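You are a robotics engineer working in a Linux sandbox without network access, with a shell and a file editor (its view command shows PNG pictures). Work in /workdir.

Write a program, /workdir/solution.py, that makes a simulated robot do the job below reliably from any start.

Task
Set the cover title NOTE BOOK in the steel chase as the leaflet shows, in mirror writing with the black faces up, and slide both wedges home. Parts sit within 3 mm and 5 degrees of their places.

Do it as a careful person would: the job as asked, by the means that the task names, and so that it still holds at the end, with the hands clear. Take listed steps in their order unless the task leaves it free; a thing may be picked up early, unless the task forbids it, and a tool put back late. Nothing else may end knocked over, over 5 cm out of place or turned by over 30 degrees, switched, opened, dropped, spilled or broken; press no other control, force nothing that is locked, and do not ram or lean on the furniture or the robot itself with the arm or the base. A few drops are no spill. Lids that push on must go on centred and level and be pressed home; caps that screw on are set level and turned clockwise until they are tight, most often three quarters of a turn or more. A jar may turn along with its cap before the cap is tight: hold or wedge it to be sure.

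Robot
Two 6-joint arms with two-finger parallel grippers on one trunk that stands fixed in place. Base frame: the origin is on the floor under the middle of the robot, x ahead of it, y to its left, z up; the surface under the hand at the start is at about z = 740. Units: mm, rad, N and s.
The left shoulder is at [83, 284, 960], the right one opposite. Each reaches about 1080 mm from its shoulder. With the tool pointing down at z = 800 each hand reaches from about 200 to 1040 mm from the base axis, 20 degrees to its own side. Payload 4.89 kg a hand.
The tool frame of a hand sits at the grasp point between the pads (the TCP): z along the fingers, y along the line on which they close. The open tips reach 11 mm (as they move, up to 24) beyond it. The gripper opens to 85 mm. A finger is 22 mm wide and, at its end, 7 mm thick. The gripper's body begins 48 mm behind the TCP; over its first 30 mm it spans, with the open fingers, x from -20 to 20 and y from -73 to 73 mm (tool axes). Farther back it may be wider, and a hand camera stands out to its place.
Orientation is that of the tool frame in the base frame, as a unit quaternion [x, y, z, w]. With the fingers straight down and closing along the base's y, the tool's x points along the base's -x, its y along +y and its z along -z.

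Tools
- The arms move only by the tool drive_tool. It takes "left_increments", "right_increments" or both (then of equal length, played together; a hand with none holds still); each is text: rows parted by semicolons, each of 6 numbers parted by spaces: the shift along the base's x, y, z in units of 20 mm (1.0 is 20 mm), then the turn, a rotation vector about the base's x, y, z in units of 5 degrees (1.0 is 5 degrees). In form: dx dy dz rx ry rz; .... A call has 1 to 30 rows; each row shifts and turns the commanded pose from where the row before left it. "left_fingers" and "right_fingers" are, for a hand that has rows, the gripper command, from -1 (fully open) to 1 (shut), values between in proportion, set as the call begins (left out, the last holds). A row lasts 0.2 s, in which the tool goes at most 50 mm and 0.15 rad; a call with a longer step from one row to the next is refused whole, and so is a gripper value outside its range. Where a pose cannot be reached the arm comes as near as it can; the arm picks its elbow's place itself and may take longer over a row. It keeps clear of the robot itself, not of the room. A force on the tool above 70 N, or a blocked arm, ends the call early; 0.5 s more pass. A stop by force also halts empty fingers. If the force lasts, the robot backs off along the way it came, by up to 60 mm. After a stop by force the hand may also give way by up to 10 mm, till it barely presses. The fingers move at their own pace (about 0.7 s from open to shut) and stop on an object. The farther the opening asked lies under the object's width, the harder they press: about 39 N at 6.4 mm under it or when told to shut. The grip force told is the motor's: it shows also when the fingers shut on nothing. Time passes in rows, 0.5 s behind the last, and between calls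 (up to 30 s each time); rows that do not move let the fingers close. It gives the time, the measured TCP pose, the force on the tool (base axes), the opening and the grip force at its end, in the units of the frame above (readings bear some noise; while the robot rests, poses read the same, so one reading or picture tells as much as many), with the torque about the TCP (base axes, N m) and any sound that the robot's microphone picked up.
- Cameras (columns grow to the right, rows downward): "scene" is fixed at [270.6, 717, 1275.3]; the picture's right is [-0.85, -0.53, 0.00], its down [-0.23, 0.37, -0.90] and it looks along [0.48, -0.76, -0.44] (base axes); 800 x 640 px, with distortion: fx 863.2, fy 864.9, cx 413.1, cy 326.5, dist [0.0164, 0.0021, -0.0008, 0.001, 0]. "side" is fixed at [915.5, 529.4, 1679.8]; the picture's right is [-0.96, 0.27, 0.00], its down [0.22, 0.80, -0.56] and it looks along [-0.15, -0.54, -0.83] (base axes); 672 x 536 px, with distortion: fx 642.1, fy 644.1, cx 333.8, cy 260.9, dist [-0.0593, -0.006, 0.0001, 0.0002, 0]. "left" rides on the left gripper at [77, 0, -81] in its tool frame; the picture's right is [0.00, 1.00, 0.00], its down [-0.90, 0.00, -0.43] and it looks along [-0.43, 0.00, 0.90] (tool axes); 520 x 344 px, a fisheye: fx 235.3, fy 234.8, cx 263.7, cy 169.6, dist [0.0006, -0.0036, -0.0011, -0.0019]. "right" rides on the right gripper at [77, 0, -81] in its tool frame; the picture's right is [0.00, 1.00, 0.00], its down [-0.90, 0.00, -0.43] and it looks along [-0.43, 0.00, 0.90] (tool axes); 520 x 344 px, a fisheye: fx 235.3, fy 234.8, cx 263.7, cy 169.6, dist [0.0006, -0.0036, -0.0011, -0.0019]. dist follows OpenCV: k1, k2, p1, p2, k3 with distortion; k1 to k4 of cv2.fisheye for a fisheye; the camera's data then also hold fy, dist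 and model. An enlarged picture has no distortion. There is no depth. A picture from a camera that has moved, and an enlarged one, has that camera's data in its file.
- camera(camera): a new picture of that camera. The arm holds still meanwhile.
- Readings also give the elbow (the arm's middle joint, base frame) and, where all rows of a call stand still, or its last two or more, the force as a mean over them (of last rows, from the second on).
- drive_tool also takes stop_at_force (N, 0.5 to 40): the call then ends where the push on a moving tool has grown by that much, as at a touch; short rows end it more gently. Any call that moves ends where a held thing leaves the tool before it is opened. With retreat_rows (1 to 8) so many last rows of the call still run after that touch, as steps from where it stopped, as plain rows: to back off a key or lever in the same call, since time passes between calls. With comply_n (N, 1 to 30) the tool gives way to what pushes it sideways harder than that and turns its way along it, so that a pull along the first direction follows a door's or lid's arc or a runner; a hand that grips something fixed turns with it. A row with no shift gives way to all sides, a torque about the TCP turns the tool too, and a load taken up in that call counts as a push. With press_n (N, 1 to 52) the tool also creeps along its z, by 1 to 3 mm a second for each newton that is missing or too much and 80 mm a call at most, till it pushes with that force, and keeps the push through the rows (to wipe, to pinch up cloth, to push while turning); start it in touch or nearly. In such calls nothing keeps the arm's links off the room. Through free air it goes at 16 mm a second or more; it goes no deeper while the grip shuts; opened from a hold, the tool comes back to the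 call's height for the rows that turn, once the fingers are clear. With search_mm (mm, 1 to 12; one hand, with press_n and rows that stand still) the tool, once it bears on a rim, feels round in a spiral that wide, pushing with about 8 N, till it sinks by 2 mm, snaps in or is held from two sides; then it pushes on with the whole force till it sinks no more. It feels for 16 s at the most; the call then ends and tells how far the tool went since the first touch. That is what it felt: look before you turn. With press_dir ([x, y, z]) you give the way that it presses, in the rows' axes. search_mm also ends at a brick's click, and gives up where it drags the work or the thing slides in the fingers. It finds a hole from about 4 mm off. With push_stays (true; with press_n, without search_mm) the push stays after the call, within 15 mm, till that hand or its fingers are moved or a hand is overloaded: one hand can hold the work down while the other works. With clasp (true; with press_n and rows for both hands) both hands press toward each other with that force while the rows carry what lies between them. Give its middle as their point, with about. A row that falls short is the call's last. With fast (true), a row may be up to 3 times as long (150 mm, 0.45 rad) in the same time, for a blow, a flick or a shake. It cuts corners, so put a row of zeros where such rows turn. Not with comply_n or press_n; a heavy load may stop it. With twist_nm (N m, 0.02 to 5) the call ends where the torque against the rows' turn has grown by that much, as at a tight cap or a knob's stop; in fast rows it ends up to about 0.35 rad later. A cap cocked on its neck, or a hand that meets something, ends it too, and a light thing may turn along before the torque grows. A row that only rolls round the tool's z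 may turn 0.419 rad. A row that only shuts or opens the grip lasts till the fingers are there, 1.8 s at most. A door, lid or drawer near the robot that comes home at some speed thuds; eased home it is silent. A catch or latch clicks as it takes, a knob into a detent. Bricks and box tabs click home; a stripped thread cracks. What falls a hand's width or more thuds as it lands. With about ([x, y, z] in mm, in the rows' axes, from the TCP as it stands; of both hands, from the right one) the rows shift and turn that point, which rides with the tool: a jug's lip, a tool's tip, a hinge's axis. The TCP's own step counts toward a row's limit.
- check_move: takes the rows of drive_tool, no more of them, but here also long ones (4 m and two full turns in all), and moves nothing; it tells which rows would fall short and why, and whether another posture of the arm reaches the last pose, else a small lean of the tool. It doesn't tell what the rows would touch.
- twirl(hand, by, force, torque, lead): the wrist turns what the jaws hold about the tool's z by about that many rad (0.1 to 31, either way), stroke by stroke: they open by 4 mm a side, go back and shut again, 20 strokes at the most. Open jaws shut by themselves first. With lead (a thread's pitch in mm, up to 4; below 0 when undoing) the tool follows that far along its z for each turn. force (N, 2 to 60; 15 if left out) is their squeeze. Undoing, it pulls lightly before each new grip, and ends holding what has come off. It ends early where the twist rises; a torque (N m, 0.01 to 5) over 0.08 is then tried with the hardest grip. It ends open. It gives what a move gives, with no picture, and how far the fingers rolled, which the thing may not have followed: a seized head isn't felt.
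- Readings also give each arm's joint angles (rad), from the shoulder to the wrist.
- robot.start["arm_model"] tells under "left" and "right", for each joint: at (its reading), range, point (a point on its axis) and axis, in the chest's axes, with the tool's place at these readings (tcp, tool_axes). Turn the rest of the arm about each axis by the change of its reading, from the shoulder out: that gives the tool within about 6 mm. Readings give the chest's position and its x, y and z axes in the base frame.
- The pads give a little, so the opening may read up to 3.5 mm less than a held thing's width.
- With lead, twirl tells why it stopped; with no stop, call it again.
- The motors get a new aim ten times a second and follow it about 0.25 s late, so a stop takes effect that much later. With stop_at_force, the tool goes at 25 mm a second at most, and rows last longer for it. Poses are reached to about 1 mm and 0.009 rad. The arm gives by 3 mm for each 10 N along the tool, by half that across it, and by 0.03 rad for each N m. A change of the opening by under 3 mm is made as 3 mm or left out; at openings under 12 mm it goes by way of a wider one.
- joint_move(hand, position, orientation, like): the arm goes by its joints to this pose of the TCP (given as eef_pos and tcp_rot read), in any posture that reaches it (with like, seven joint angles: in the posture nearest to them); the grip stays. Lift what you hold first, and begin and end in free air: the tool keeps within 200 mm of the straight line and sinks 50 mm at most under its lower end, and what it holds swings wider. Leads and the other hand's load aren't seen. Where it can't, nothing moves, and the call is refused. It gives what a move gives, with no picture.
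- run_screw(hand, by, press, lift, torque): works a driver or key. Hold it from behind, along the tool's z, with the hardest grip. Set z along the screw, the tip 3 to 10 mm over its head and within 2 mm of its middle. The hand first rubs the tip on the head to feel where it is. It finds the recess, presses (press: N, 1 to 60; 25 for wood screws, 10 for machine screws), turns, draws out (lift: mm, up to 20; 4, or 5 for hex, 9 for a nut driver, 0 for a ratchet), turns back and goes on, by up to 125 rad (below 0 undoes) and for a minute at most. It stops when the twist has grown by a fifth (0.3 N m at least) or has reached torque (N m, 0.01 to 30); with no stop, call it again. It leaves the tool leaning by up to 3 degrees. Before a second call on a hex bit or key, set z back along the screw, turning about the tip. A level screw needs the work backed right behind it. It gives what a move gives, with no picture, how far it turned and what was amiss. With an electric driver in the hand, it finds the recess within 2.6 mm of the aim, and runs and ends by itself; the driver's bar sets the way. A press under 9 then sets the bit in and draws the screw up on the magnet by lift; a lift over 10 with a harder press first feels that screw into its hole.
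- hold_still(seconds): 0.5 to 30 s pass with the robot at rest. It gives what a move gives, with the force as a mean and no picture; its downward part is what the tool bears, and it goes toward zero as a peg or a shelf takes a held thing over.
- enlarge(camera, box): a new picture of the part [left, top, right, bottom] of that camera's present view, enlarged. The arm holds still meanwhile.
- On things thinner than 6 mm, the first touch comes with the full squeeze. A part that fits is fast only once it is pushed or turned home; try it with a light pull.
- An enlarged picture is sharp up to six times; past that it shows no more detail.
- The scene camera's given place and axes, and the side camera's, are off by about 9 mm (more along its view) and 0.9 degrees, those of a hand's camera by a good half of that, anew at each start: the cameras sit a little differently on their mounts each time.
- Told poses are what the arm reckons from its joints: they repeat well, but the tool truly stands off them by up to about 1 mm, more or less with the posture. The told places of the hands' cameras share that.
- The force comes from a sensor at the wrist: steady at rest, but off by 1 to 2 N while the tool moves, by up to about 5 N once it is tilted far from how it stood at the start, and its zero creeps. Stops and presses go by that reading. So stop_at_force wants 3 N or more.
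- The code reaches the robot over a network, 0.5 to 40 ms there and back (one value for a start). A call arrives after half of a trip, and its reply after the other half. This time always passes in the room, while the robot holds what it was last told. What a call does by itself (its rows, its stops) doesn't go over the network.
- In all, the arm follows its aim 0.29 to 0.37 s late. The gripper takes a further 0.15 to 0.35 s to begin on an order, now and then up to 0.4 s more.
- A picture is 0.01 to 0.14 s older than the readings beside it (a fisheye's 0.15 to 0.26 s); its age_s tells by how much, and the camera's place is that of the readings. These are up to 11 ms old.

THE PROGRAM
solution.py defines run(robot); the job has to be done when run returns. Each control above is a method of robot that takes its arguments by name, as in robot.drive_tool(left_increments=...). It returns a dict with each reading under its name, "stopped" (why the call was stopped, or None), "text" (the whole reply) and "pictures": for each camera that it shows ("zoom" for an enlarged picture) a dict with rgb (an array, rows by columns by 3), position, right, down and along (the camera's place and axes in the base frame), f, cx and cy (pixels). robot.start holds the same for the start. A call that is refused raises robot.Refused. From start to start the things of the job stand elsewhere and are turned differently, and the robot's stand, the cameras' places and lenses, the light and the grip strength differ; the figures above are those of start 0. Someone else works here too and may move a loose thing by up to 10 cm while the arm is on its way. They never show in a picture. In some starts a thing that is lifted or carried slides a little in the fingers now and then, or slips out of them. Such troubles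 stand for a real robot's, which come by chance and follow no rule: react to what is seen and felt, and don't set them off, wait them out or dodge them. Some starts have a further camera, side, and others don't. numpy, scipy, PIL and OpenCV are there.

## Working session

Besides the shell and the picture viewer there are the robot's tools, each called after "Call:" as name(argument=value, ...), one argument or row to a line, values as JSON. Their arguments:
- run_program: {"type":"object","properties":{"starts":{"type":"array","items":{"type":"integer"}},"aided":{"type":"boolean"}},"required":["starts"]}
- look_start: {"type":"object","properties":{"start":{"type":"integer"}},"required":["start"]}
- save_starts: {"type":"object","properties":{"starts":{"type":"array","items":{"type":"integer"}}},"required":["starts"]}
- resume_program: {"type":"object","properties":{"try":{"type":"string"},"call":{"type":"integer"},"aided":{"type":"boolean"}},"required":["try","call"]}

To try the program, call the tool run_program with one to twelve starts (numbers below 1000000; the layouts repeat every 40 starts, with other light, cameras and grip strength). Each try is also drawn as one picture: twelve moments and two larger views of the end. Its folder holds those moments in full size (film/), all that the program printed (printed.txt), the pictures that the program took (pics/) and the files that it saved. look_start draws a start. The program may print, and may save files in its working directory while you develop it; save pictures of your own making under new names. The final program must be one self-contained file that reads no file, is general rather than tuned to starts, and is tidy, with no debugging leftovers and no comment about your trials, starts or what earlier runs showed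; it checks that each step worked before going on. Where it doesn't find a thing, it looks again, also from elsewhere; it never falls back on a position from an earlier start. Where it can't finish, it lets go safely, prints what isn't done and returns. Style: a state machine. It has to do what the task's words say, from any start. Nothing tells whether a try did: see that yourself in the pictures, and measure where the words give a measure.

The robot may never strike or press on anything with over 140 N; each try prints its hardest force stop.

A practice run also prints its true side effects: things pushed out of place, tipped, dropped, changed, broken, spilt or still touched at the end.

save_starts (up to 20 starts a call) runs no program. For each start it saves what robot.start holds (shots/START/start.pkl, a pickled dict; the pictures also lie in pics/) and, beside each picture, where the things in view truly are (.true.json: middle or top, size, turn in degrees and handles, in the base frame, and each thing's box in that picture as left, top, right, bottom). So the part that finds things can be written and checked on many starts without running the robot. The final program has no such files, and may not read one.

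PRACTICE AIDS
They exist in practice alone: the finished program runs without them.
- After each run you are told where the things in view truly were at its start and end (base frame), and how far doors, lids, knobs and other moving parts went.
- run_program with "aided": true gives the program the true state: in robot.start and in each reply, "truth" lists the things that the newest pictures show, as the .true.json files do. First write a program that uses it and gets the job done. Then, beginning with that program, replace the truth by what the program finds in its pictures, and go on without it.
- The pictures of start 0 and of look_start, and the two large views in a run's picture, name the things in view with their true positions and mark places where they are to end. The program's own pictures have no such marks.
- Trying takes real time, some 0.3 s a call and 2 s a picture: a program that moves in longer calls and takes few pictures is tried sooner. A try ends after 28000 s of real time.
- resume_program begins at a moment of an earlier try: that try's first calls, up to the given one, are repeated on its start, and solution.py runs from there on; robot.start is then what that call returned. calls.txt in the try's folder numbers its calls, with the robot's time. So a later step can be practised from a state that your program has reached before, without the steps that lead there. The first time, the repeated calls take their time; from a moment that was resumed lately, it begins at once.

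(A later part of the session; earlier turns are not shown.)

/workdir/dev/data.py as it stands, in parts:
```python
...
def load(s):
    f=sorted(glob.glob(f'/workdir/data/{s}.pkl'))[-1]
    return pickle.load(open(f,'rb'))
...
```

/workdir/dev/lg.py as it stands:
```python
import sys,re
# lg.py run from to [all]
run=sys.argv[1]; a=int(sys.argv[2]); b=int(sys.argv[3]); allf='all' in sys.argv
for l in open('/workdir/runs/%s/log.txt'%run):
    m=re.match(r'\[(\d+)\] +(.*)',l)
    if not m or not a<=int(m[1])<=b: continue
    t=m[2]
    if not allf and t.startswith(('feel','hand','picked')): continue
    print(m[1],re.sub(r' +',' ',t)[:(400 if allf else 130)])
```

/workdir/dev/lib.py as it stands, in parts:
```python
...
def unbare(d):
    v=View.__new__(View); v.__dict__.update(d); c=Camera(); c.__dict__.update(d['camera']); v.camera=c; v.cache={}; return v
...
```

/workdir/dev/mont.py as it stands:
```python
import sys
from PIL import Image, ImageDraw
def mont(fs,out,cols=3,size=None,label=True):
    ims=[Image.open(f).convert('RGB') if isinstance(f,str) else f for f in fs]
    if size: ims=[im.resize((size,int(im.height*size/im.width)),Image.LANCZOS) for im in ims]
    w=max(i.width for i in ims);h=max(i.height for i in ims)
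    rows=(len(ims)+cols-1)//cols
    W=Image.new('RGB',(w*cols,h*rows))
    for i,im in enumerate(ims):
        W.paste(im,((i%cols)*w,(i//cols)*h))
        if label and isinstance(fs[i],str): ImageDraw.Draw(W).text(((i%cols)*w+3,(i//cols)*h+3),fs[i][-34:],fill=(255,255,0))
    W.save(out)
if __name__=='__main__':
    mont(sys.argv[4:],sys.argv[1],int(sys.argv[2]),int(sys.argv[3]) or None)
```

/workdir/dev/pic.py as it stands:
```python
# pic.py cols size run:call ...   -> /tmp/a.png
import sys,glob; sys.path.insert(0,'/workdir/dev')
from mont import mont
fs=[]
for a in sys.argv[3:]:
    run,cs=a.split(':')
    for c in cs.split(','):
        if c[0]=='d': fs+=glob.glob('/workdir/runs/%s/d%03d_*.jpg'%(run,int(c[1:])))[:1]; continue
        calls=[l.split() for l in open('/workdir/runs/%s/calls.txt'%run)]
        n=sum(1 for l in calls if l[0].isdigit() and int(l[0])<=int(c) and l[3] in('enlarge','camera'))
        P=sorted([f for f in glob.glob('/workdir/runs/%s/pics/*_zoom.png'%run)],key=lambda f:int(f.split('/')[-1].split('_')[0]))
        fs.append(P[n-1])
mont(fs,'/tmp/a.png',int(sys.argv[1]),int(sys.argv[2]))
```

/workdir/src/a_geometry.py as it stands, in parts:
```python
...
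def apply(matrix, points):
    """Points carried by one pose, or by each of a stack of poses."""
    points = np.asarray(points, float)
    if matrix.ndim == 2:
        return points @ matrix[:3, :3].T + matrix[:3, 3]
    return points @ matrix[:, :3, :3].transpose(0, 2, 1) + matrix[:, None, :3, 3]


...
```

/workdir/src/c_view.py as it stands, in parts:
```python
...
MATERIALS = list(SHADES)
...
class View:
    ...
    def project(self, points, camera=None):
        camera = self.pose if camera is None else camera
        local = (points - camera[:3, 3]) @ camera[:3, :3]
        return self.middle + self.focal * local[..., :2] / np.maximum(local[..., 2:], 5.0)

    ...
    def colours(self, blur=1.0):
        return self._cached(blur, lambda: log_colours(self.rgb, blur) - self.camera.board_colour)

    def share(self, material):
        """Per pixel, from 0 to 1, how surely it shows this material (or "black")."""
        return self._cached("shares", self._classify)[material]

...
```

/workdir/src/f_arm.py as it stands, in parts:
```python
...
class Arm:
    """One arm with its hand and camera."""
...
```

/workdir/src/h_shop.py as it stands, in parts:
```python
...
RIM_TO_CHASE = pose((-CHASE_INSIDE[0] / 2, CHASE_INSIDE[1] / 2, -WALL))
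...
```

View /tmp/a.png

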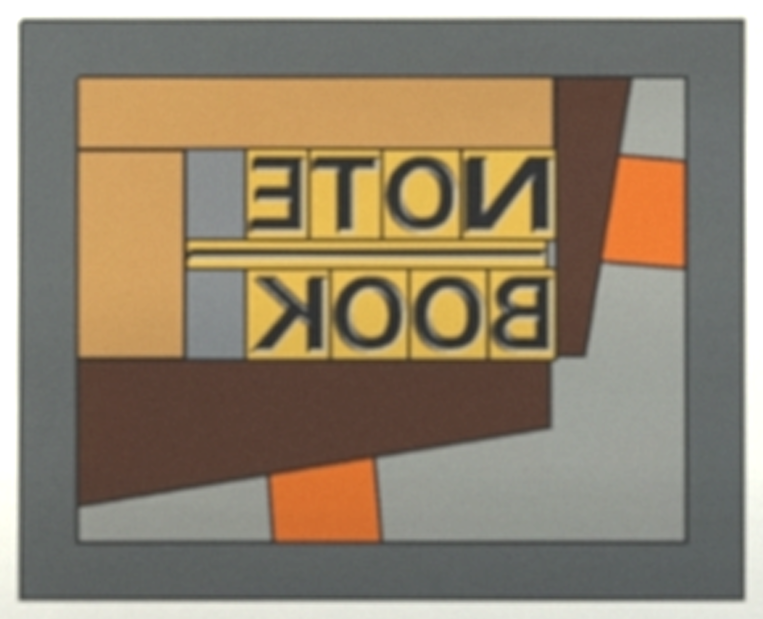

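```bash
cd /workdir && export OMP_NUM_THREADS=1
python3 - <<'EOF'
exec(open('/workdir/dev/lib.py').read())
for s,c in ((0,662),(25,670),(16,614),(16,612),(29,559),(27,546),(21,521)):
    v,rim,pl,T=pickle.load(open('runs/014_start%d/%03d_check.pkl'%(s,c),'rb')); v=unbare(v)
    p=v.project(apply(rim@RIM_TO_CHASE,[68,-119.2,20])).round().astype(int)
    print(s,v.colours()[p[1],p[0]].round(2),v.rgb[p[1],p[0]],{m:round(float(v.share(m)[p[1],p[0]]),2) for m in MATERIALS if v.share(m)[p[1],p[0]]>.1})
EOF
python3 dev/lg.py 014_start25 300 362 | cut -c1-125; python3 dev/lg.py 014_start25 628 660 all| grep -v " at " | cut -c1-125;  python3 dev/lg.py 014_start0 222 245 | cut -c1-125; python3 dev/lg.py 014_start16 616 630 | cut -c1-125; python3 dev/pic.py 4 380 014_start25:d321,d327,d345,134,548,637 014_start16:d626 014_start0:d231
```

```text
0 [ 0.36 -0.27  0.02] [225 149  94] {'beech': 0.72, 'orange': 0.28}
25 [ 0.32 -0.17  0.14] [227 156 114] {'beech': 0.94}
303 rec 2 r rule r0.86 [ 859.7 -382.1 745.2] yaw 75 face 2 tilt 90 low 741.2 | T rule d[ 1.1 -0.5 1.2] yaw-0.3 tilt 90
305 rec 3 r rule r0.88 [ 859.8 -382. 745.2] yaw -105 face 4 tilt 90 low 741.2 | T rule d[ 1.3 -0.4 1.2] yaw-0.4 tilt 90
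307 rec 4 r rule r0.88 [ 859.7 -382.4 745.2] yaw -105 face 4 tilt 90 low 741.2 | T rule d[ 1.2 -0.8 1.2] yaw-0.4 tilt 90
307 plan right face 5 merit 0.96 w 24.0 open 32 lean 30 tip [-5. -3.4 1.5]
317 rested [ 615.2 -419.7 803.7]
317 CHOOSE 7 rule [ 615.2 -419.7 803.7] e 2
321 (trial)
321 rec 2 r rule r0.59 [ 614.5 -418.6 803.7] yaw -107 face 3 tilt 90 low 753.2 | T rule d[0.5 0.9 1.7] yaw+76.5 tilt 90
323 (trial)
323 rec 3 r rule r0.59 [ 614.5 -418.7 803.7] yaw 120 face 5 tilt 90 low 753.2 | T rule d[0.5 0.8 1.7] yaw-56.8 tilt 90
325 (trial)
325 rec 4 r rule r0.53 [ 614.5 -418.9 803.7] yaw 153 face 5 tilt 90 low 753.2 | T rule d[0.5 0.6 1.7] yaw-23.6 tilt 90
327 (trial)
327 rec 5 r rule r0.52 [ 614.6 -419.4 803.7] yaw -170 face 5 tilt 90 low 753.2 | T rule d[0.6 0.1 1.7] yaw+12.7 tilt 90
331 SEARCH
331 CHOOSE 7 rule [752.3 305.5 765.2] e 3
336 rec 2 l O r0.91 [751.1 305.7 763.7] yaw -156 face 1 tilt 0 low 753.2 | T o d[-0.9 0.7 1.2] yaw+0.1 tilt 0
336 CHOOSE 7 rule [ 615.2 -419.7 803.7] e 4
341 (trial)
341 rec 2 r rule r0.62 [ 614.8 -420.1 803.7] yaw -85 face 3 tilt 90 low 753.2 | T rule d[ 0.7 -0.6 1.7] yaw-82.3 tilt 90
343 (trial)
343 rec 3 r rule r0.64 [ 614.8 -420.1 803.7] yaw 90 face 3 tilt 90 low 753.2 | T rule d[ 0.8 -0.6 1.7] yaw-86.5 tilt 90
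345 (trial)
345 rec 4 r rule r0.66 [ 614.7 -420.2 803.7] yaw 85 face 5 tilt 90 low 753.2 | T rule d[ 0.7 -0.7 1.7] yaw+88.1 tilt 90
345 plan right face 1 merit 2.40 w 8.0 open 22 lean 30 tip [-9.9 0. 6.1]
355 rested [ 750.1 -405.2 763.7]
355 CHOOSE 7 rule [ 750.1 -405.2 763.7] e 5
359 rec 2 r rule r0.86 [ 751.2 -406.1 763.7] yaw -90 face 1 tilt 0 low 753.2 | T rule d[ 1.2 -0.1 1.2] yaw+0.1 tilt 0
359 plan right face None merit 2.69 w 8.0 open 22 lean 0 tip [ 0. 0. -5.4]
630 rec 2 r wedge r0.85 [ 810.6 -224.7 763.2] yaw 65 face 0 tilt 180 low 753.2 
630 plan right face None merit 2.63 w 30.0 open 44 lean 0 tip [0. 0. 4.]
632 feel 6 free left 0.7 of 30.6
634 picked 30.0
636 hand 
638 feel 4 touch left 20.6 of 46.9
639 TROUBLE in lower : the part did not land where it should
641 STOP stopped in row 14 (right hand): the held thing left the tool; the commanded pose is now the measured one
641 TROUBLE in carry : the part slipped out of the fingers
646 stock +[('or', 716, -253, 644)] 
646 SEARCH
646 CHOOSE 16 wedge [ 716.5 -253.6 765.2] e 6
650 rec 2 r wedge r0.82 [ 715.8 -254.5 763.2] yaw 102 face 0 tilt 180 low 753.2 
650 plan right face None merit 2.63 w 30.0 open 44 lean 0 tip [0. 0. 4.]
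652 feel 6 free left -0.2 of 31.3
654 picked 30.0
656 hand 
656 rim does not stay
660 hand 
223 rec 3 r E r0.87 [509.1 -0.8 749.1] yaw 62 face 5 tilt 90 low 740.1 | T e d[-0.9 -0.3 0.1] yaw-27.5 tilt 90
225 rec 4 r E r0.80 [509.3 -1.2 749.1] yaw 67 face 5 tilt 90 low 740.1 | T e d[-0.7 -0.7 0.1] yaw-21.6 tilt 90
225 plan right face 1 merit 1.61 w 25.0 open 39 lean 60 tip [5.6 0. 1.5]
231 SLID [-3. 0.4 -5.3] [ 0. -24.5 0.4] | T e d[-1.8 -0.1 4.4] yaw-0.6 tilt 0
237 rested [ 5.098e+02 -4.000e-01 7.506e+02]
237 CHOOSE 3 E [ 5.098e+02 -4.000e-01 7.506e+02] e 10
241 rec 2 r E r0.86 [502.2 -1.1 750.6] yaw -179 face 1 tilt 0 low 740.1 | T e d[-0.8 -0.1 0.1] yaw+1.2 tilt 0
241 plan right face None merit 2.63 w 25.0 open 39 lean 0 tip [ 5.6 0. -5.4]
620 stock +[('or', 776, -105, 713)] -[('wedge', 781, -145, 645)]
620 SEARCH
620 CHOOSE 15 wedge [ 776.2 -105.9 765. ] e 4
624 (trial)
624 rec 2 r wedge r0.69 [ 777.9 -102. 770. ] yaw -157 face 5 tilt 100 low 753.0 
626 (trial)
626 rec 3 r wedge r0.65 [ 777. -102.2 770. ] yaw -86 face 1 tilt 0 low 760.0 
628 (trial)
628 rec 4 r wedge r0.60 [ 777.3 -102.3 770. ] yaw -85 face 1 tilt 0 low 760.0 
628 stock +[('le', 781, -138, 114)] 
628 ADOPTED
630 at wedge r0.67 [-1.9 -0. ] 0.0deg Traceback (most recent call last):
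  File "<stdin>", line 3, in <module>
FileNotFoundError: [Errno 2] No such file or directory: 'runs/014_start16/614_check.pkl'
```

View /tmp/a.png

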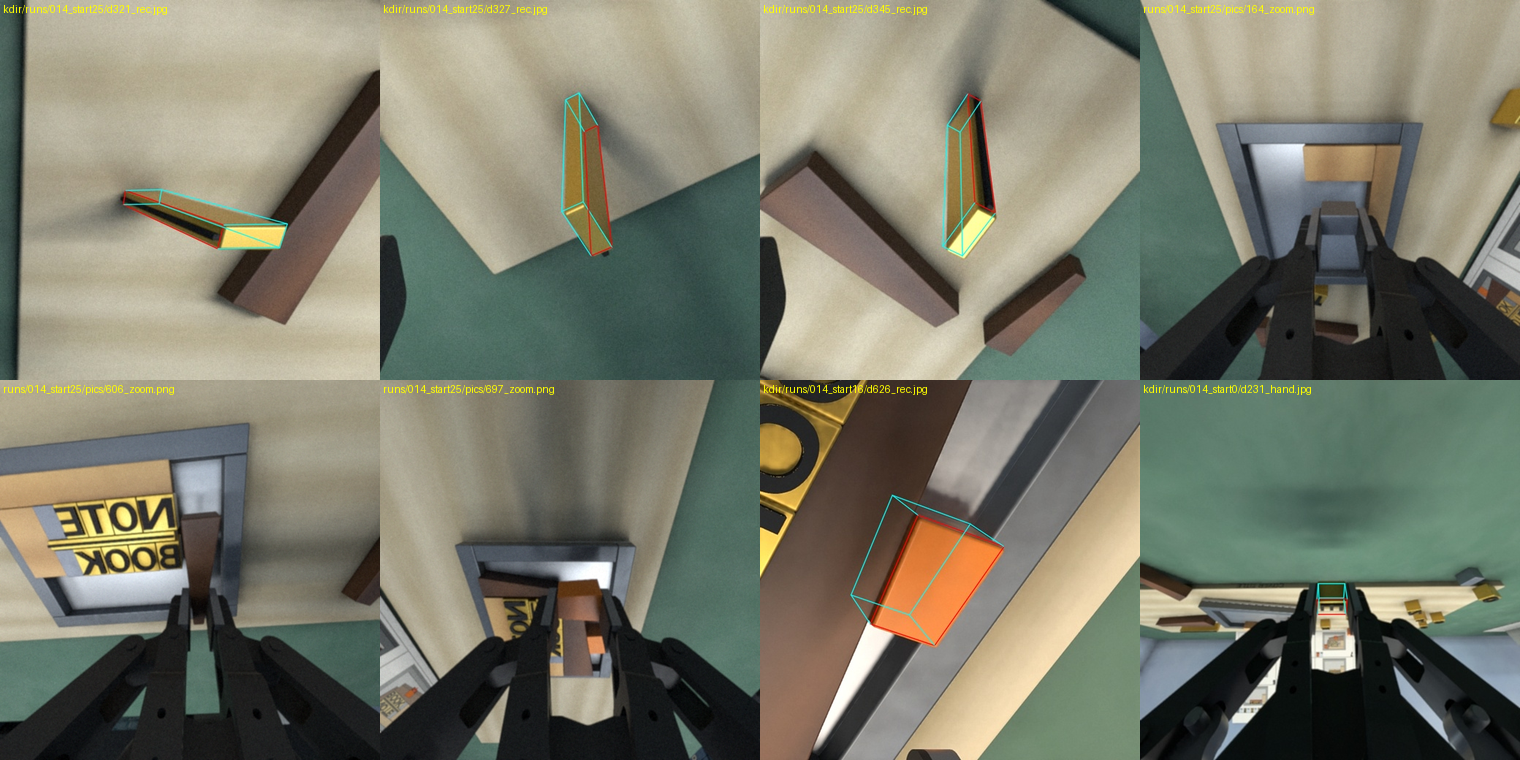

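```bash
cd /workdir; ls; wc src/*
```

```text
data
dev
pics
runs
shots
solution.py
src
start0
   124    470   3903 src/a_geometry.py
   187   1363  10074 src/b_parts.py
   132    624   5559 src/c_view.py
   219   1283  10768 src/d_site.py
   279   1946  16300 src/e_recognise.py
   237   1551  12529 src/f_arm.py
   198   1419  11169 src/g_grips.py
   280   1816  15620 src/h_shop.py
   346   1913  17065 src/i_job.py
  2002  12385 102987 total
```

```bash
cd /workdir; cat src/a_geometry.py src/b_parts.py
```

```text
"""Sets NOTE BOOK in the steel chase and locks it up with the two wedges.

Lengths are in mm. A pose is a 4 x 4 matrix in the robot's base frame. The frame of the
chase has its origin on the floor, in the inner corner that the leaflet shows top left;
x runs to the right along the head, y towards the head (so the forme lies at y < 0).
"""
import functools
import itertools

import cv2
import numpy as np
from scipy.optimize import least_squares
from scipy.spatial.transform import Rotation

UP = np.array([0.0, 0.0, 1.0])
DOWN = np.diag([-1.0, 1.0, -1.0])
COMPASS = np.array([(np.cos(a), np.sin(a)) for a in np.arange(40) * np.pi / 20])


# ---------------------------------------------------------------- geometry

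def pose(position=(0, 0, 0), rotation=np.eye(3)):
    matrix = np.eye(4)
    matrix[:3, :3], matrix[:3, 3] = rotation, position
    return matrix


def turn(axis, degrees):
    axis = np.eye(3)["xyz".index(axis)] if isinstance(axis, str) else axis
    return Rotation.from_rotvec(axis * np.radians(degrees)).as_matrix()


def flat(x, y, z, yaw):
    return pose((x, y, z), turn("z", yaw))


def shifted(poses, shift):
    result = np.array(poses)
    result[..., :3, 3] += shift
    return result


def inverse(matrix):
    return np.linalg.inv(matrix)


def apply(matrix, points):
    """Points carried by one pose, or by each of a stack of poses."""
    points = np.asarray(points, float)
    if matrix.ndim == 2:
        return points @ matrix[:3, :3].T + matrix[:3, 3]
    return points @ matrix[:, :3, :3].transpose(0, 2, 1) + matrix[:, None, :3, 3]


def nudged(poses, steps):
    """Poses moved by steps of (shift, rotation vector), each about its own origin."""
    steps = np.atleast_2d(steps)
    result = np.array(np.broadcast_to(poses, (len(steps), 4, 4)))
    result[:, :3, :3] = Rotation.from_rotvec(steps[:, 3:]).as_matrix() @ result[:, :3, :3]
    result[:, :3, 3] += steps[:, :3]
    return result


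def yaw_of(matrix):
    return np.degrees(np.arctan2(matrix[1, 0], matrix[0, 0]))


def wrap(degrees):
    return (degrees + 180) % 360 - 180


def unit(vector):
    return vector / (np.linalg.norm(vector, axis=-1, keepdims=True) + 1e-9)


def box_corners(x, y, z):
    return np.array(list(itertools.product(x, y, z)), float)


def hull(points):
    return cv2.convexHull(np.asarray(points, np.float32)[:, :2].copy())[:, 0]


def sample(image, pixels):
    """Image values at pixel positions of any shape."""
    points = pixels.reshape(-1, 2).astype(np.float32)
    count = len(points)
    points = np.resize(points, (count // 1024 + 1, 1024, 2))
    values = cv2.remap(image, points, None, cv2.INTER_LINEAR, borderMode=cv2.BORDER_REPLICATE)
    return values.reshape(-1, *image.shape[2:])[:count].reshape(pixels.shape[:-1] + image.shape[2:])


def degrees_apart(first, second):
    """The angles between unit vectors."""
    return np.degrees(np.arccos(np.clip((first * second).sum(axis=-1), -1, 1)))


def angle_between(first, second):
    cosine = (np.trace(first[:3, :3].T @ second[:3, :3]) - 1) / 2
    return np.degrees(np.arccos(np.clip(cosine, -1, 1)))


def distance(first, second):
    return np.linalg.norm(first[:3, 3] - second[:3, 3])


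def lean_of(tools):
    """Degrees by which a tool, or each of a stack, is off pointing straight down."""
    return degrees_apart(tools[..., :3, 2], -UP)


def along_outline(corners, count):
    """So many points on each side of a closed outline."""
    shares = np.linspace(0, 1, count, endpoint=False)[:, None, None]
    return (corners + shares * (np.roll(corners, -1, axis=0) - corners)).reshape(-1, corners.shape[1])


def depth_inside(outline, point):
    """How far a point lies inside an outline (below 0: outside)."""
    return cv2.pointPolygonTest(hull(outline), (float(point[0]), float(point[1])), True)


def at_height(outline, z):
    return np.column_stack([outline[:, :2], np.full(len(outline), z)])
# ---------------------------------------------------------------- the parts

CHASE_OUTSIDE, CHASE_INSIDE = np.array([202.0, 162.0]), np.array([170.0, 130.0])
RIM_SEEN = CHASE_OUTSIDE - 0.6       # its edges are rounded
BOARD_SIZE = (320.0, 840.0)
TABLE = 740.0                        # about; the true height is felt
WALL, FLOOR, BOARD = 12.0, 7.0, 12.0  # rim over floor, floor over board, board over table
TO_HEAD, TO_LEFT = np.array([0.0, 1.0, 0.0]), np.array([-1.0, 0.0, 0.0])
RELIEF = 3.0                         # the black face stands this far proud of the brass
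LETTERS = {"N": 26, "O": 21.8, "T": 20, "E": 18, "B": 18.8, "K": 23.8}  # widths of their bodies
WEDGE_FORCE = 9.0

# The black faces as seen from above: half width, then strokes as (thickness, points).
RING = [(7.45 * np.cos(a), 8.7 * np.sin(a)) for a in np.linspace(0, 2 * np.pi, 33)]
GLYPHS = {
    "N": (11.8, [(5, [(-9.3, 12), (-9.3, -12)]), (5, [(9.3, 12), (9.3, -12)]), (5, [(-9.9, -12), (9.9, 12)])]),
    "O": (9.7, [(4, RING)]),
    "T": (8.9, [(3.6, [(-10, 8.5), (10, 8.5)]), (4.8, [(0, 9), (0, -12)])]),
    "E": (7.5, [(4.5, [(5.2, -12), (5.2, 12)]), (3.5, [(9, 8.6), (-9, 8.6)]), (3.5, [(9, 0.1), (-5, 0.1)]),
                (3.5, [(9, -8.6), (-9, -8.6)])]),
    "B": (8.1, [(4.3, [(5.9, -12), (5.9, 12)]),
                (3.8, [(6, 8.6), (-2, 8.6), (-4.3, 7.3), (-5, 5), (-4.3, 2.4), (-1.5, 0.3), (6, 0.3)]),
                (3.8, [(-2, 0.2), (-5.1, -1.8), (-5.9, -4.5), (-5.1, -7.2), (-2.5, -8.6), (6, -8.6)])]),
    "K": (10.5, [(5, [(8, -12), (8, 12)]), (3.8, [(-9, 12), (5.6, -1)]), (4.4, [(-9, -12), (1.5, 1)])]),
    "rule": (50, [(2.4, [(-52, 0), (52, 0)])]),
}


class Kind:
    """A kind of part: an upright prism on a four-sided outline, about its own middle."""
    FACES = [(0, 1, 2, 3), (7, 6, 5, 4), (0, 4, 5, 1), (1, 5, 6, 2), (2, 6, 7, 3), (3, 7, 4, 0)]

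    def __init__(self, name, material, outline, height, half_turns=""):
        self.name, self.material, self.height = name, material, height
        self.outline = np.array(outline, float)
        self.corners = np.array([(x, y, z) for z in (height / 2, -height / 2) for x, y in outline])
        self.size = np.ptp(self.corners, axis=0)
        self.symmetries = [np.eye(4)] + [pose(rotation=turn(axis, 180)) for axis in half_turns]
        self.faces = self.corners[np.array(self.FACES)]
        self.middles = self.faces.mean(axis=1)
        across = np.cross(self.faces[:, 2] - self.faces[:, 0], self.faces[:, 3] - self.faces[:, 1])
        self.normals, self.areas = unit(across), np.linalg.norm(across, axis=1) / 2
        sides = [{frozenset(e) for e in zip(f, f[1:] + f[:1])} for f in self.FACES]
        edges = sorted(set.union(*sides), key=sorted)
        self.edges = np.array([sorted(e) for e in edges])
        self.edge_faces = np.array([[i for i, s in enumerate(sides) if e in s] for e in edges])
        s, t = (g.reshape(-1, 1, 1) for g in np.meshgrid(*[np.linspace(0.1, 0.9, 5)] * 2))
        a, b, c, d = self.faces.transpose(1, 0, 2)
        self.face_points = ((a + s * (b - a)) * (1 - t) + (d + s * (c - d)) * t).transpose(1, 0, 2)
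        self.glyph = self._glyph(*GLYPHS[name]) if name in GLYPHS else None
        self.solid = self.corners + [0, 0, RELIEF] * (self.corners[:, 2:] > 0) * (name in GLYPHS)

    def _glyph(self, half_width, strokes):
        """Points of the printing face, and how black each is."""
        half = self.size[:2] / 2
        image = np.zeros(np.round(half[::-1] * 20).astype(int), np.float32)
        for thickness, points in strokes:
            line = np.round((np.array(points) + half) * 10).astype(np.int32)
            cv2.polylines(image, [line], False, 1.0, round(thickness * 10))
        y, x = np.indices(image.shape) / 10 - half[::-1, None, None]
        image *= (np.abs(x) < half_width) & (np.abs(y) < 10.3)
        columns, rows = (np.linspace(1.2 - h, h - 1.2, n) for h, n in zip(half, (15, 16)))
        points = box_corners(columns, rows, [self.height / 2 + 0.7 * RELIEF])
        return points, sample(cv2.GaussianBlur(image, (0, 0), 4), (points[:, :2] + half) * 10)

    def resting(self, face):
        """A rotation that lays this face down."""
        return Rotation.align_vectors([-UP], [self.normals[face]])[0].as_matrix()

    def stands_on(self, face):
        """Whether its weight falls well within this face."""
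        moments = cv2.moments(hull(self.outline))
        weight = np.array([moments["m10"], moments["m01"], 0]) / moments["m00"]
        rotation = self.resting(face)
        return depth_inside(self.faces[face] @ rotation.T, rotation @ weight) > 3.6

    def face_down(self, place):
        return int((self.normals @ place[2, :3]).argmin())

    def upright(self, place, within=50):
        return max((place @ s)[2, 2] for s in self.symmetries) > np.cos(np.radians(within))

    def roofs(self, place):
        """The faces that look upwards."""
        return list(apply(place, self.solid)[np.array(self.FACES)][self.normals @ place[2, :3] > 0.05])

    def lowest(self, poses):
        return apply(poses, self.solid)[..., 2].min(axis=-1)

    def nearest_twin(self, place, wanted):
        """Of the poses that look the same as this one, the one turned most like the wanted one."""
        return max((place @ s for s in self.symmetries), key=lambda p: np.trace(p[:3, :3].T @ wanted[:3, :3]))


def rectangle(width, depth):
    return [(-width / 2, -depth / 2), (width / 2, -depth / 2), (width / 2, depth / 2), (-width / 2, depth / 2)]


def make_kinds():
    kinds = [Kind(name, "brass", rectangle(width, 25), 21, "z" * (name in "NO")) for name, width in LETTERS.items()]
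    kinds += [
        Kind("rule", "brass", rectangle(101, 8), 21, "z"),
        Kind("spacer", "lead", rectangle(17, 25), 19, "xyz"),
        Kind("bar", "beech", rectangle(133, 20), 18, "xyz"),
        Kind("block", "beech", rectangle(30, 58), 18, "xyz"),
        Kind("long stick", "walnut", [(-66, -20.5), (66, 1.5), (66, 20.5), (-66, 20.5)], 18),
        Kind("short stick", "walnut", [(-10.5, -39), (-2.5, -39), (10.5, 39), (-10.5, 39)], 18),
        Kind("wedge", "orange", [(-15, -9.5), (15, -12), (15, 12), (-15, 9.5)], 20, "x"),
    ]
    return {kind.name: kind for kind in kinds}


KINDS = make_kinds()


class Slot:
    """The place of a part in the chase, with u to the right and v towards the foot.

    The part is lowered at one of its landings (shifts in u and v, and a turn), slid to the
    left until slack mm are left, let go, and pushed the rest of the way.
    """

    def __init__(self, name, u, v, yaw=0.0, landings=((7, 18, 0), (7, 22, 0)), slack=0.5, way=TO_HEAD):
        self.kind, self.slack, self.way = KINDS[name], slack, way
        self.home = flat(u, -v, self.kind.height / 2, yaw)
        self.landings = [flat(u + du, -v - dv, self.kind.height / 2, yaw + turned) for du, dv, turned in landings]
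        self.is_wedge = name == "wedge"
        self.place = None     # where its part was last seen, in the frame of the chase
        self.stirred = False  # whether the part was touched since
        self.stops = []       # the ways in which a push has brought it to a stop
        self.pushes = 0
        self.adoptions = 0    # how often a loose part was found to lie here already

    def take(self, place):
        """Its part now lies on the floor about here."""
        place = self.kind.nearest_twin(place, self.home)
        self.place = flat(*place[:2, 3], self.home[2, 3], yaw_of(place))
        self.stirred, self.stops, self.pushes = True, [], 0

    def on_its_way(self, place):
        """Whether a part that lies so needs only to be pushed home."""
        way = np.linspace(self.home, self.landings[0], 30)[:, :3, 3]
        return np.linalg.norm(way - place[:3, 3], axis=1).min() < 10 and abs(place[2, 3] - self.home[2, 3]) < 3 \
            and angle_between(self.kind.nearest_twin(place, self.home), self.home) < 12

    def slid(self, landing):
        """A landing, moved to the left as far as the part goes while it is held."""
        if self.slack is None:
            return landing
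        left = [apply(place, self.kind.corners)[:, 0].min() for place in (self.home, landing)]
        return shifted(landing, [left[0] - left[1], 0, 0])

    def short_of_home(self, way):
        """How far the farthest corner has yet to go this way."""
        return ((apply(self.home, self.kind.corners) - apply(self.place, self.kind.corners)) @ way).max()

    def ways_to_go(self):
        """The ways in which the part still wants a push: a wedge until it is tight, the others to close a gap."""
        if self.pushes >= 6:
            return []
        if self.is_wedge:
            return [self.way] if self.short_of_home(self.way) > 2 + 2 * len(self.stops) or not self.stops else []
        return [way for way in (TO_HEAD, TO_LEFT) if self.short_of_home(way) > 1.4 + 0.7 * self.stops.count(tuple(way))]

    def sits_well(self):
        return self.place is not None and distance(self.place, self.home) < 3 \
            and angle_between(self.place, self.home) < 5 and (bool(self.stops) or not self.is_wedge)


def make_slots():
    """The forme in the leaflet's order."""
    def line(names, v):
        edges = 30 + np.cumsum([0] + [KINDS[name].size[0] for name in names])
        return [Slot(name, (left + right) / 2, v) for name, left, right in zip(names, edges, edges[1:])]

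    taper = np.degrees(np.arctan(2.5 / 30))
    return [
        Slot("bar", 66.5, 10),
        Slot("block", 15, 49),
        *line(["spacer", "E", "T", "O", "N"], 32.5),
        Slot("rule", 80.5, 49, slack=0.8),
        *line(["spacer", "K", "O", "O", "B"], 65.5),
        Slot("short stick", 143.7, 39, landings=[(7, 28, 0), (7, 32, 0)], slack=1.2),
        Slot("long stick", 66, 98.5, landings=[(7, dv, -yaw) for dv in (9, 11, 13) for yaw in (5, 6.5, 8)]),
        Slot("wedge", 69.5, 119.2, taper, [(du, dv, -taper) for du in (62, 66) for dv in (-3, -5)], None, TO_LEFT),
        Slot("wedge", 159.3, 37.5, -90 - taper, [(du, dv, taper) for du in (-3, -5) for dv in (50, 58)], None),
    ]
```

```bash
cd /workdir; cat src/i_job.py
```

```text
# ---------------------------------------------------------------- the job

CARRY_HEIGHT = 45.0  # of a carried part's underside over the board
MOST_EFFORT = 70     # rounds that one slot may take


class Job(Workshop):
    """The state machine. Each state does one step, checks it and returns the next state."""

    def __init__(self, robot):
        super().__init__(robot)
        self.troubles = Trouble, robot.Refused
        self.slot = None      # the slot being filled
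        self.part = None      # the part being handled
        self.grip = None      # how it is held, as one of Grips
        self.opening = None   # with which the fingers come to it
        self.lifted = False   # whether it was taken up and has not been set down
        self.face = None      # the face to lay it down on; None if it goes into the chase
        self.goal = None      # its pose as it lands, and after the slide in the chase
        self.shove = None     # the slot and the direction of the next push
        self.calibrated = False
        self.surveys = 0
        self.effort = self.effort_at_survey = self.most_filled = 0

    def begin(self):
        for side in ("right", "left"):
            self.arm = self.arms[side]
            self.travel(PARKED[side], WIDEST)
        return self.survey

    def survey(self):
        """Finds the chase, the site and the loose parts. Letters are read anew."""
        if self.effort > MOST_EFFORT:
            return self.give_up
        views = self.overview((0, 50, -40)[self.surveys % 3])
        self.surveys += 1
        self.effort = self.effort_at_survey = self.effort + 12
        if not self.calibrated:
            rim = spot_chase(views, self.level + FLOOR + WALL)
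            site = rim if rim is None else Site.spot(views, self.level, rim[:3, 3])
            if site is None:
                return self.survey
            self.rim, self.site = facing_like(rim, -90), site
            self.calibrate()
            self.site = Site.spot(views, self.level, self.rim[:3, 3]) or site
        self.loose = [part for part in self.loose if part.sure() and part.kind.name not in LETTERS]
        for part in self.loose:
            part.failures = 0
        self.take_stock(views)
        return self.check if self.filled() else self.choose

    def calibrate(self):
        """Feels the height of the chase's floor, and fits both hand cameras to the chase's rim."""
        arm = self.use("right")
        touch = pose(self.rim[:3, 3] + (tip_reach(0) - WALL) * UP, DOWN)
        self.travel(shifted(touch, 50 * UP), 0)
        touched = arm.feel(shifted(touch, -15 * UP), 4, slow=22)
        floor = arm.tool[2, 3] - tip_reach(0)
        arm.move(shifted(touch, 50 * UP))
        if not touched or abs(floor - FLOOR - self.level) > 12:
            raise Trouble("the chase's floor was not felt")
        self.rim[2, 3] = floor + WALL
        views = {"left": [], "right": []}
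        for side, own in views.items():
            self.use(side).camera.error = np.eye(4)
            while len(own) < 6:
                own.append(self.view_of(self.rim[:3, 3], 135, (230, 330)[len(own) % 2], own, variety=90, slant=18))
        rim = fit_rim(views["right"], self.rim, (14, 5, 2), calibrate=True)
        by_left = rim if rim is None else fit_rim(views["left"], rim, (14, 5, 2), calibrate=True, known=True)
        if by_left is None or distance(by_left, rim) > 4 or distance(rim, self.rim) > 40:
            raise Trouble("the views of the chase do not agree")
        self.rim, self.level, self.calibrated = rim, floor - FLOOR, True

    def likeliest(self):
        """The loose part to deal with next: one that is in the way in the chase, or the best for the slot."""
        kind = self.slot.kind

        def rank(part):
            doubt = 0 if part.kind is kind else 1 if part.kind is None else 2
            misfit = round(2 * abs(np.log(part.area / (1.4 * kind.size[0] * kind.size[1]))))
            return doubt + part.failures, misfit, not part.moved, np.linalg.norm(part.middle - self.rim[:3, 3])

        strays = [part for part in self.loose if part.failures < 3 and self.in_chase(part.middle)]
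        fitting = [part for part in self.loose if part.failures < 5 and part.material == kind.material
                   and (part.kind is kind or not part.sure())]
        return min(strays or fitting, key=rank, default=None)

    def choose(self):
        """Turns to the first empty slot and the part for it; if that leads nowhere, all is looked over again."""
        if len(self.filled()) > self.most_filled:
            self.most_filled, self.effort, self.effort_at_survey = len(self.filled()), 0, 0
        self.slot = next((slot for slot in self.slots if slot.place is None), None)
        if self.slot is None:
            return self.finish
        self.part, self.effort = self.likeliest(), self.effort + 1
        return self.survey if self.part is None or self.effort > self.effort_at_survey + 24 else self.inspect

    def inspect(self):
        part = self.part
        if self.identify(part):
            return self.plan if self.likeliest() is part else self.choose
        part.failures += 1
        self.misses.append(part.middle)
        if part.kind is None or part.failures > 1:
            self.loose.remove(part)
        return self.search

    def search(self):
        """Looks around the place where the part in question was last known to be."""
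        middle, views = np.append(self.part.middle[:2], self.level + 12), []
        self.arm_for(middle)
        while len(views) < 2:
            views.append(self.view_of(middle, 170, 280, views, slant=15))
        self.take_stock(views)
        return self.choose

    def plan(self):
        """Decides which hand takes the part how: straight into the chase, or to a free spot, turning it over."""
        part, slot, kind = self.part, self.slot, self.part.kind
        if kind is slot.kind and slot.adoptions < 2 and slot.on_its_way(inverse(self.chase) @ part.place):
            slot.adoptions += 1
            self.enter()
            return self.check
        terrain = self.terrain(without=part)
        picks = {side: ways_to_pick(arm, terrain, part, grips_of(kind)) for side, arm in self.arms.items()}
        options = []
        if kind is slot.kind:
            landings = ways_to_land(self.arms["right"], terrain, self.chase, slot, picks["right"][0])
            options += [(merit + 0.3 + part.moved, "right", index, None) for index, merit, _, _ in landings]
        onto, steps = turnovers(kind)
        now, spots = kind.face_down(part.place), self.resting_spots(terrain, part)
        for face, side in itertools.product([now] + onto[now], picks):
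            if spots and len(picks[side][0]) and (face == now or steps[face] < steps[now]):
                rest = way_to_rest(self.arms[side], terrain, kind, face, picks[side][0], spots)
                if rest is not None:
                    merit = picks[side][0].merits[rest[0]] + 0.3 * (side == "right") + 2.0 * (face != now)
                    options.append((merit, side, rest[0], face))
        if not options:
            return self.drag
        _, side, index, self.face = max(options, key=lambda option: option[0])
        self.grip, self.opening = picks[side][0][[index]], picks[side][1][index]
        self.use(side)
        return self.pick

    def drag(self):
        """No grip gets at the part: the fingertips draw it by its top to where it has more room."""
        arm, part = self.arm_for(self.part.middle), self.part
        way = way_to_drag(arm, self.terrain(without=part), part)
        if way is None:
            part.failures += 1
            return self.choose
        tool, shift = way
        self.travel(shifted(tool, 30 * UP), 0)
        if arm.feel(shifted(tool, -6 * UP), 4, slow=11) and distance(arm.tool, tool) < 5:
            arm.drive(arm.through([shifted(arm.tool, shift)], 3), press_n=6, press_dir=[0, 0, -1])
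            part.lies(part.kind, shifted(part.place, shift))
        arm.move(shifted(arm.tool, 30 * UP))
        return self.choose

    def pick(self):
        """Takes the part, and checks by the opening that it is the right thing, held the right way."""
        arm, part, width = self.arm, self.part, self.grip.widths[0]
        tool = part.place @ self.grip.tools[0]
        out = way_out(tool)
        tips = apply(tool, hand_points(width, self.opening))[:, 2].min()
        rise = max(part.outline[:, 2].max(), self.level + 23) + 14 - tips
        above = arm.drawn_in(shifted(tool, out * rise / out[2]))
        self.travel(above, self.opening)
        arm.feel(tool, 6, slow=3)
        if distance(arm.tool, tool) > 4:
            arm.move(above)
            raise Trouble("the fingers met something on the way to the part")
        arm.fingers(0)
        if not -4.5 < arm.opening - width < 2.5:
            arm.fingers(max(self.opening, arm.opening + 6))
            arm.move(above)
            raise Trouble("the fingers did not close on the part")
        slip = apply(inverse(tool), arm.tool[:3, 3]) * [1, 0, 1]
        self.hold(self.grip.tools[0] @ pose(slip))
        self.loose.remove(part)
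        arm.width, part.moved, self.lifted = arm.opening, True, True
        rise = self.level + CARRY_HEIGHT - part.kind.lowest(part.place)
        arm.move(shifted(arm.tool, 18 * out), arm.drawn_in(shifted(tool, 18 * out + UP * (rise - 18 * out[2]))), step=15)
        return self.carry

    def hold(self, tool_on_part):
        self.grip.tools[0] = tool_on_part
        self.arm.load = apply(inverse(tool_on_part), self.part.kind.solid)

    def aim(self):
        """Finds the goal for the part as it is held, and gives the tool's pose over it."""
        arm, kind, terrain = self.arm, self.part.kind, self.terrain()
        if self.face is None:
            landings = ways_to_land(arm, terrain, self.chase, self.slot, self.grip)
            landing = max(landings, key=lambda way: way[1], default=None)
            if landing is None:
                self.face = kind.face_down(self.part.place)
            else:
                self.goal = landing[2:]
        if self.face is not None:
            spots = self.resting_spots(terrain, self.part)
            rests = (way_to_rest(arm, terrain, kind, face, self.grip, spots)
                     for face in (self.face, kind.face_down(self.part.place)))
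            rest = next(filter(None, rests), None)
            self.goal = (self.part.place if rest is None else rest[1]), None
        rise = self.level + CARRY_HEIGHT - kind.lowest(self.goal[0])
        return shifted(self.goal[0] @ self.grip.tools[0], rise * UP)

    def carry(self):
        """Brings the part over its goal, and looks how it sits in the fingers and where the chase is."""
        arm, above = self.arm, self.aim()
        for attempt in range(3):
            self.travel(above)
            view = arm.look(apply(arm.tool, [30, 0, 15]), 100)
            place = slid_in_hand(self.part.kind, view, arm.tool @ inverse(self.grip.tools[0]), arm.tool[:3, :3])
            if place is not None:
                self.hold(inverse(place) @ arm.tool)
            if self.face is None and not attempt and not rim_stays(view, self.rim):
                self.find_chase()
            above = self.aim()
            if distance(above, arm.tool) < 15 and angle_between(above, arm.tool) < 15:
                arm.move(above)
                return self.lower
        raise Trouble("the part does not come to rest over its goal")

    def lower(self):
        """Sets the part down by touch and lets go; in the chase it is first slid up to its left neighbour."""
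        arm, part, slot = self.arm, self.part, self.slot
        above, tool = arm.tool, self.goal[0] @ self.grip.tools[0]
        touched = arm.feel(shifted(tool, -9 * UP), 4, slow=13)
        if self.face is None and (not touched or arm.tool[2, 3] - tool[2, 3] > 7):
            arm.move(above)
            raise Trouble("the part did not land where it should")
        if not touched:
            arm.feel(shifted(tool, -25 * UP), 4, slow=16)
        if self.face is None and slot.slack is not None:
            left, down = self.chase[:3, :3] @ TO_LEFT, arm.tool[2, 3]
            arm.move(shifted(arm.tool, 1.8 * UP))
            arm.feel(shifted(arm.tool, left * (distance(*self.goal) + 3)), 5, slow=20)
            arm.move(shifted(arm.tool, -left * slot.slack + UP * (down + 0.3 - arm.tool[2, 3])))
        place = laid_flat(part.kind, arm.tool @ inverse(self.grip.tools[0]), 90)
        place[2, 3] = self.goal[0][2, 3]
        arm.fingers(self.grip.widths[0] + (RELEASE if self.face is None else 10))
        part.lies(part.kind, place)
        self.loose.append(part)
        self.lifted = False
        tips = apply(arm.tool, hand_points(arm.opening, arm.opening))[:, 2].min()
        rise = max(part.outline[:, 2].max(), self.level + 30) + 12 - tips
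        arm.move(arm.drawn_in(shifted(arm.tool, rise * UP)), step=12)
        if self.face is not None:
            return self.choose
        self.enter()
        self.shove = slot, slot.way
        return self.push

    def enter(self):
        """The loose part counts as the slot's from now on."""
        self.loose.remove(self.part)
        self.slot.take(inverse(self.chase) @ self.part.place)

    def push(self):
        """Pushes a part in the chase until it meets resistance."""
        arm, (slot, way) = self.use("right"), self.shove
        slot.pushes, slot.stirred = slot.pushes + 1, True
        plan = way_to_push(arm, self.terrain(without=slot), self.chase, slot, way)
        if plan is None:
            return self.check
        start, end, all_the_way = plan
        direction = self.chase[:3, :3] @ way
        rise = UP * (self.chase[2, 3] + 36 + tip_reach(0) - start[2, 3])
        self.travel(shifted(start, rise), 0)
        arm.feel(start, 5, slow=3)
        if distance(arm.tool, start) < 2.5:
            beyond = (8 if slot.is_wedge else 3) * all_the_way
            if arm.feel(shifted(end, direction * beyond), WEDGE_FORCE if slot.is_wedge else 6, slow=beyond + 10):
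                slot.stops.append(tuple(way))
        back = shifted(arm.tool, -direction * min(2, distance(arm.tool, start)))
        arm.move(back, shifted(back, rise), step=12)
        return self.check

    def check(self):
        """Measures the forme. Gaps are closed, and what is not found in its slot counts as loose again."""
        self.use("right")
        views, doubtful = [], self.filled()
        while doubtful and len(views) < 2:
            views.append(self.view_forme(views))
            doubtful = [slot for slot in doubtful if not self.locate(slot, views[-1])]
        for slot in doubtful:
            self.loose.append(Part(slot.kind.material))
            self.loose[-1].lies(slot.kind, self.chase @ slot.place)
            slot.place = None
        for slot in [] if doubtful else self.filled()[::-1]:
            for way in slot.ways_to_go():
                if way_to_push(self.arm, self.terrain(without=slot), self.chase, slot, way):
                    self.shove = slot, way
                    return self.push
        return self.choose

    def recover(self):
        """After a trouble: a part that is still held goes to a free spot; else the hand rises and looks around."""
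        arm, part = self.arm, self.part
        self.effort += 2
        if self.effort > MOST_EFFORT + 24:
            return self.give_up
        rise = max(self.level + 90 - arm.tool[2, 3], 0)
        arm.drive(arm.through([arm.drawn_in(shifted(arm.tool, rise * UP))], 12))
        if part is None:
            return self.survey
        if arm.load is not None:
            self.face = part.kind.face_down(part.place)
            return self.carry
        if self.lifted:
            part.middle, self.lifted = arm.tool[:3, 3], False
            return self.search
        part.failures += 1
        return self.search if part in self.loose else self.check

    def give_up(self):
        """Sets down what is still held."""
        arm = self.arm
        if arm.load is not None:
            arm.feel(shifted(arm.tool, UP * (self.level - 20 - apply(arm.tool, arm.load)[:, 2].min())), 4)
            arm.fingers(arm.opening + 10)
            arm.drive(arm.through([arm.drawn_in(shifted(arm.tool, 70 * UP))], 12))
        return self.finish

    def finish(self):
        """Tells what is not done, and takes the hand away."""
        undone = [slot.kind.name for slot in self.slots if not slot.sits_well()]
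        print("Not done: " + ", ".join(undone) if undone else "The forme is set and locked.")
        self.travel(PARKED[self.arm.side], WIDEST)
        return None

    def step(self, state):
        """Runs a state, and gives the one that follows it."""
        try:
            return state()
        except self.troubles:
            return {self.finish: None, self.give_up: self.finish}.get(state, self.recover)


def run(robot):
    job = Job(robot)
    state = job.begin
    while state is not None:
        state = job.step(state)
```

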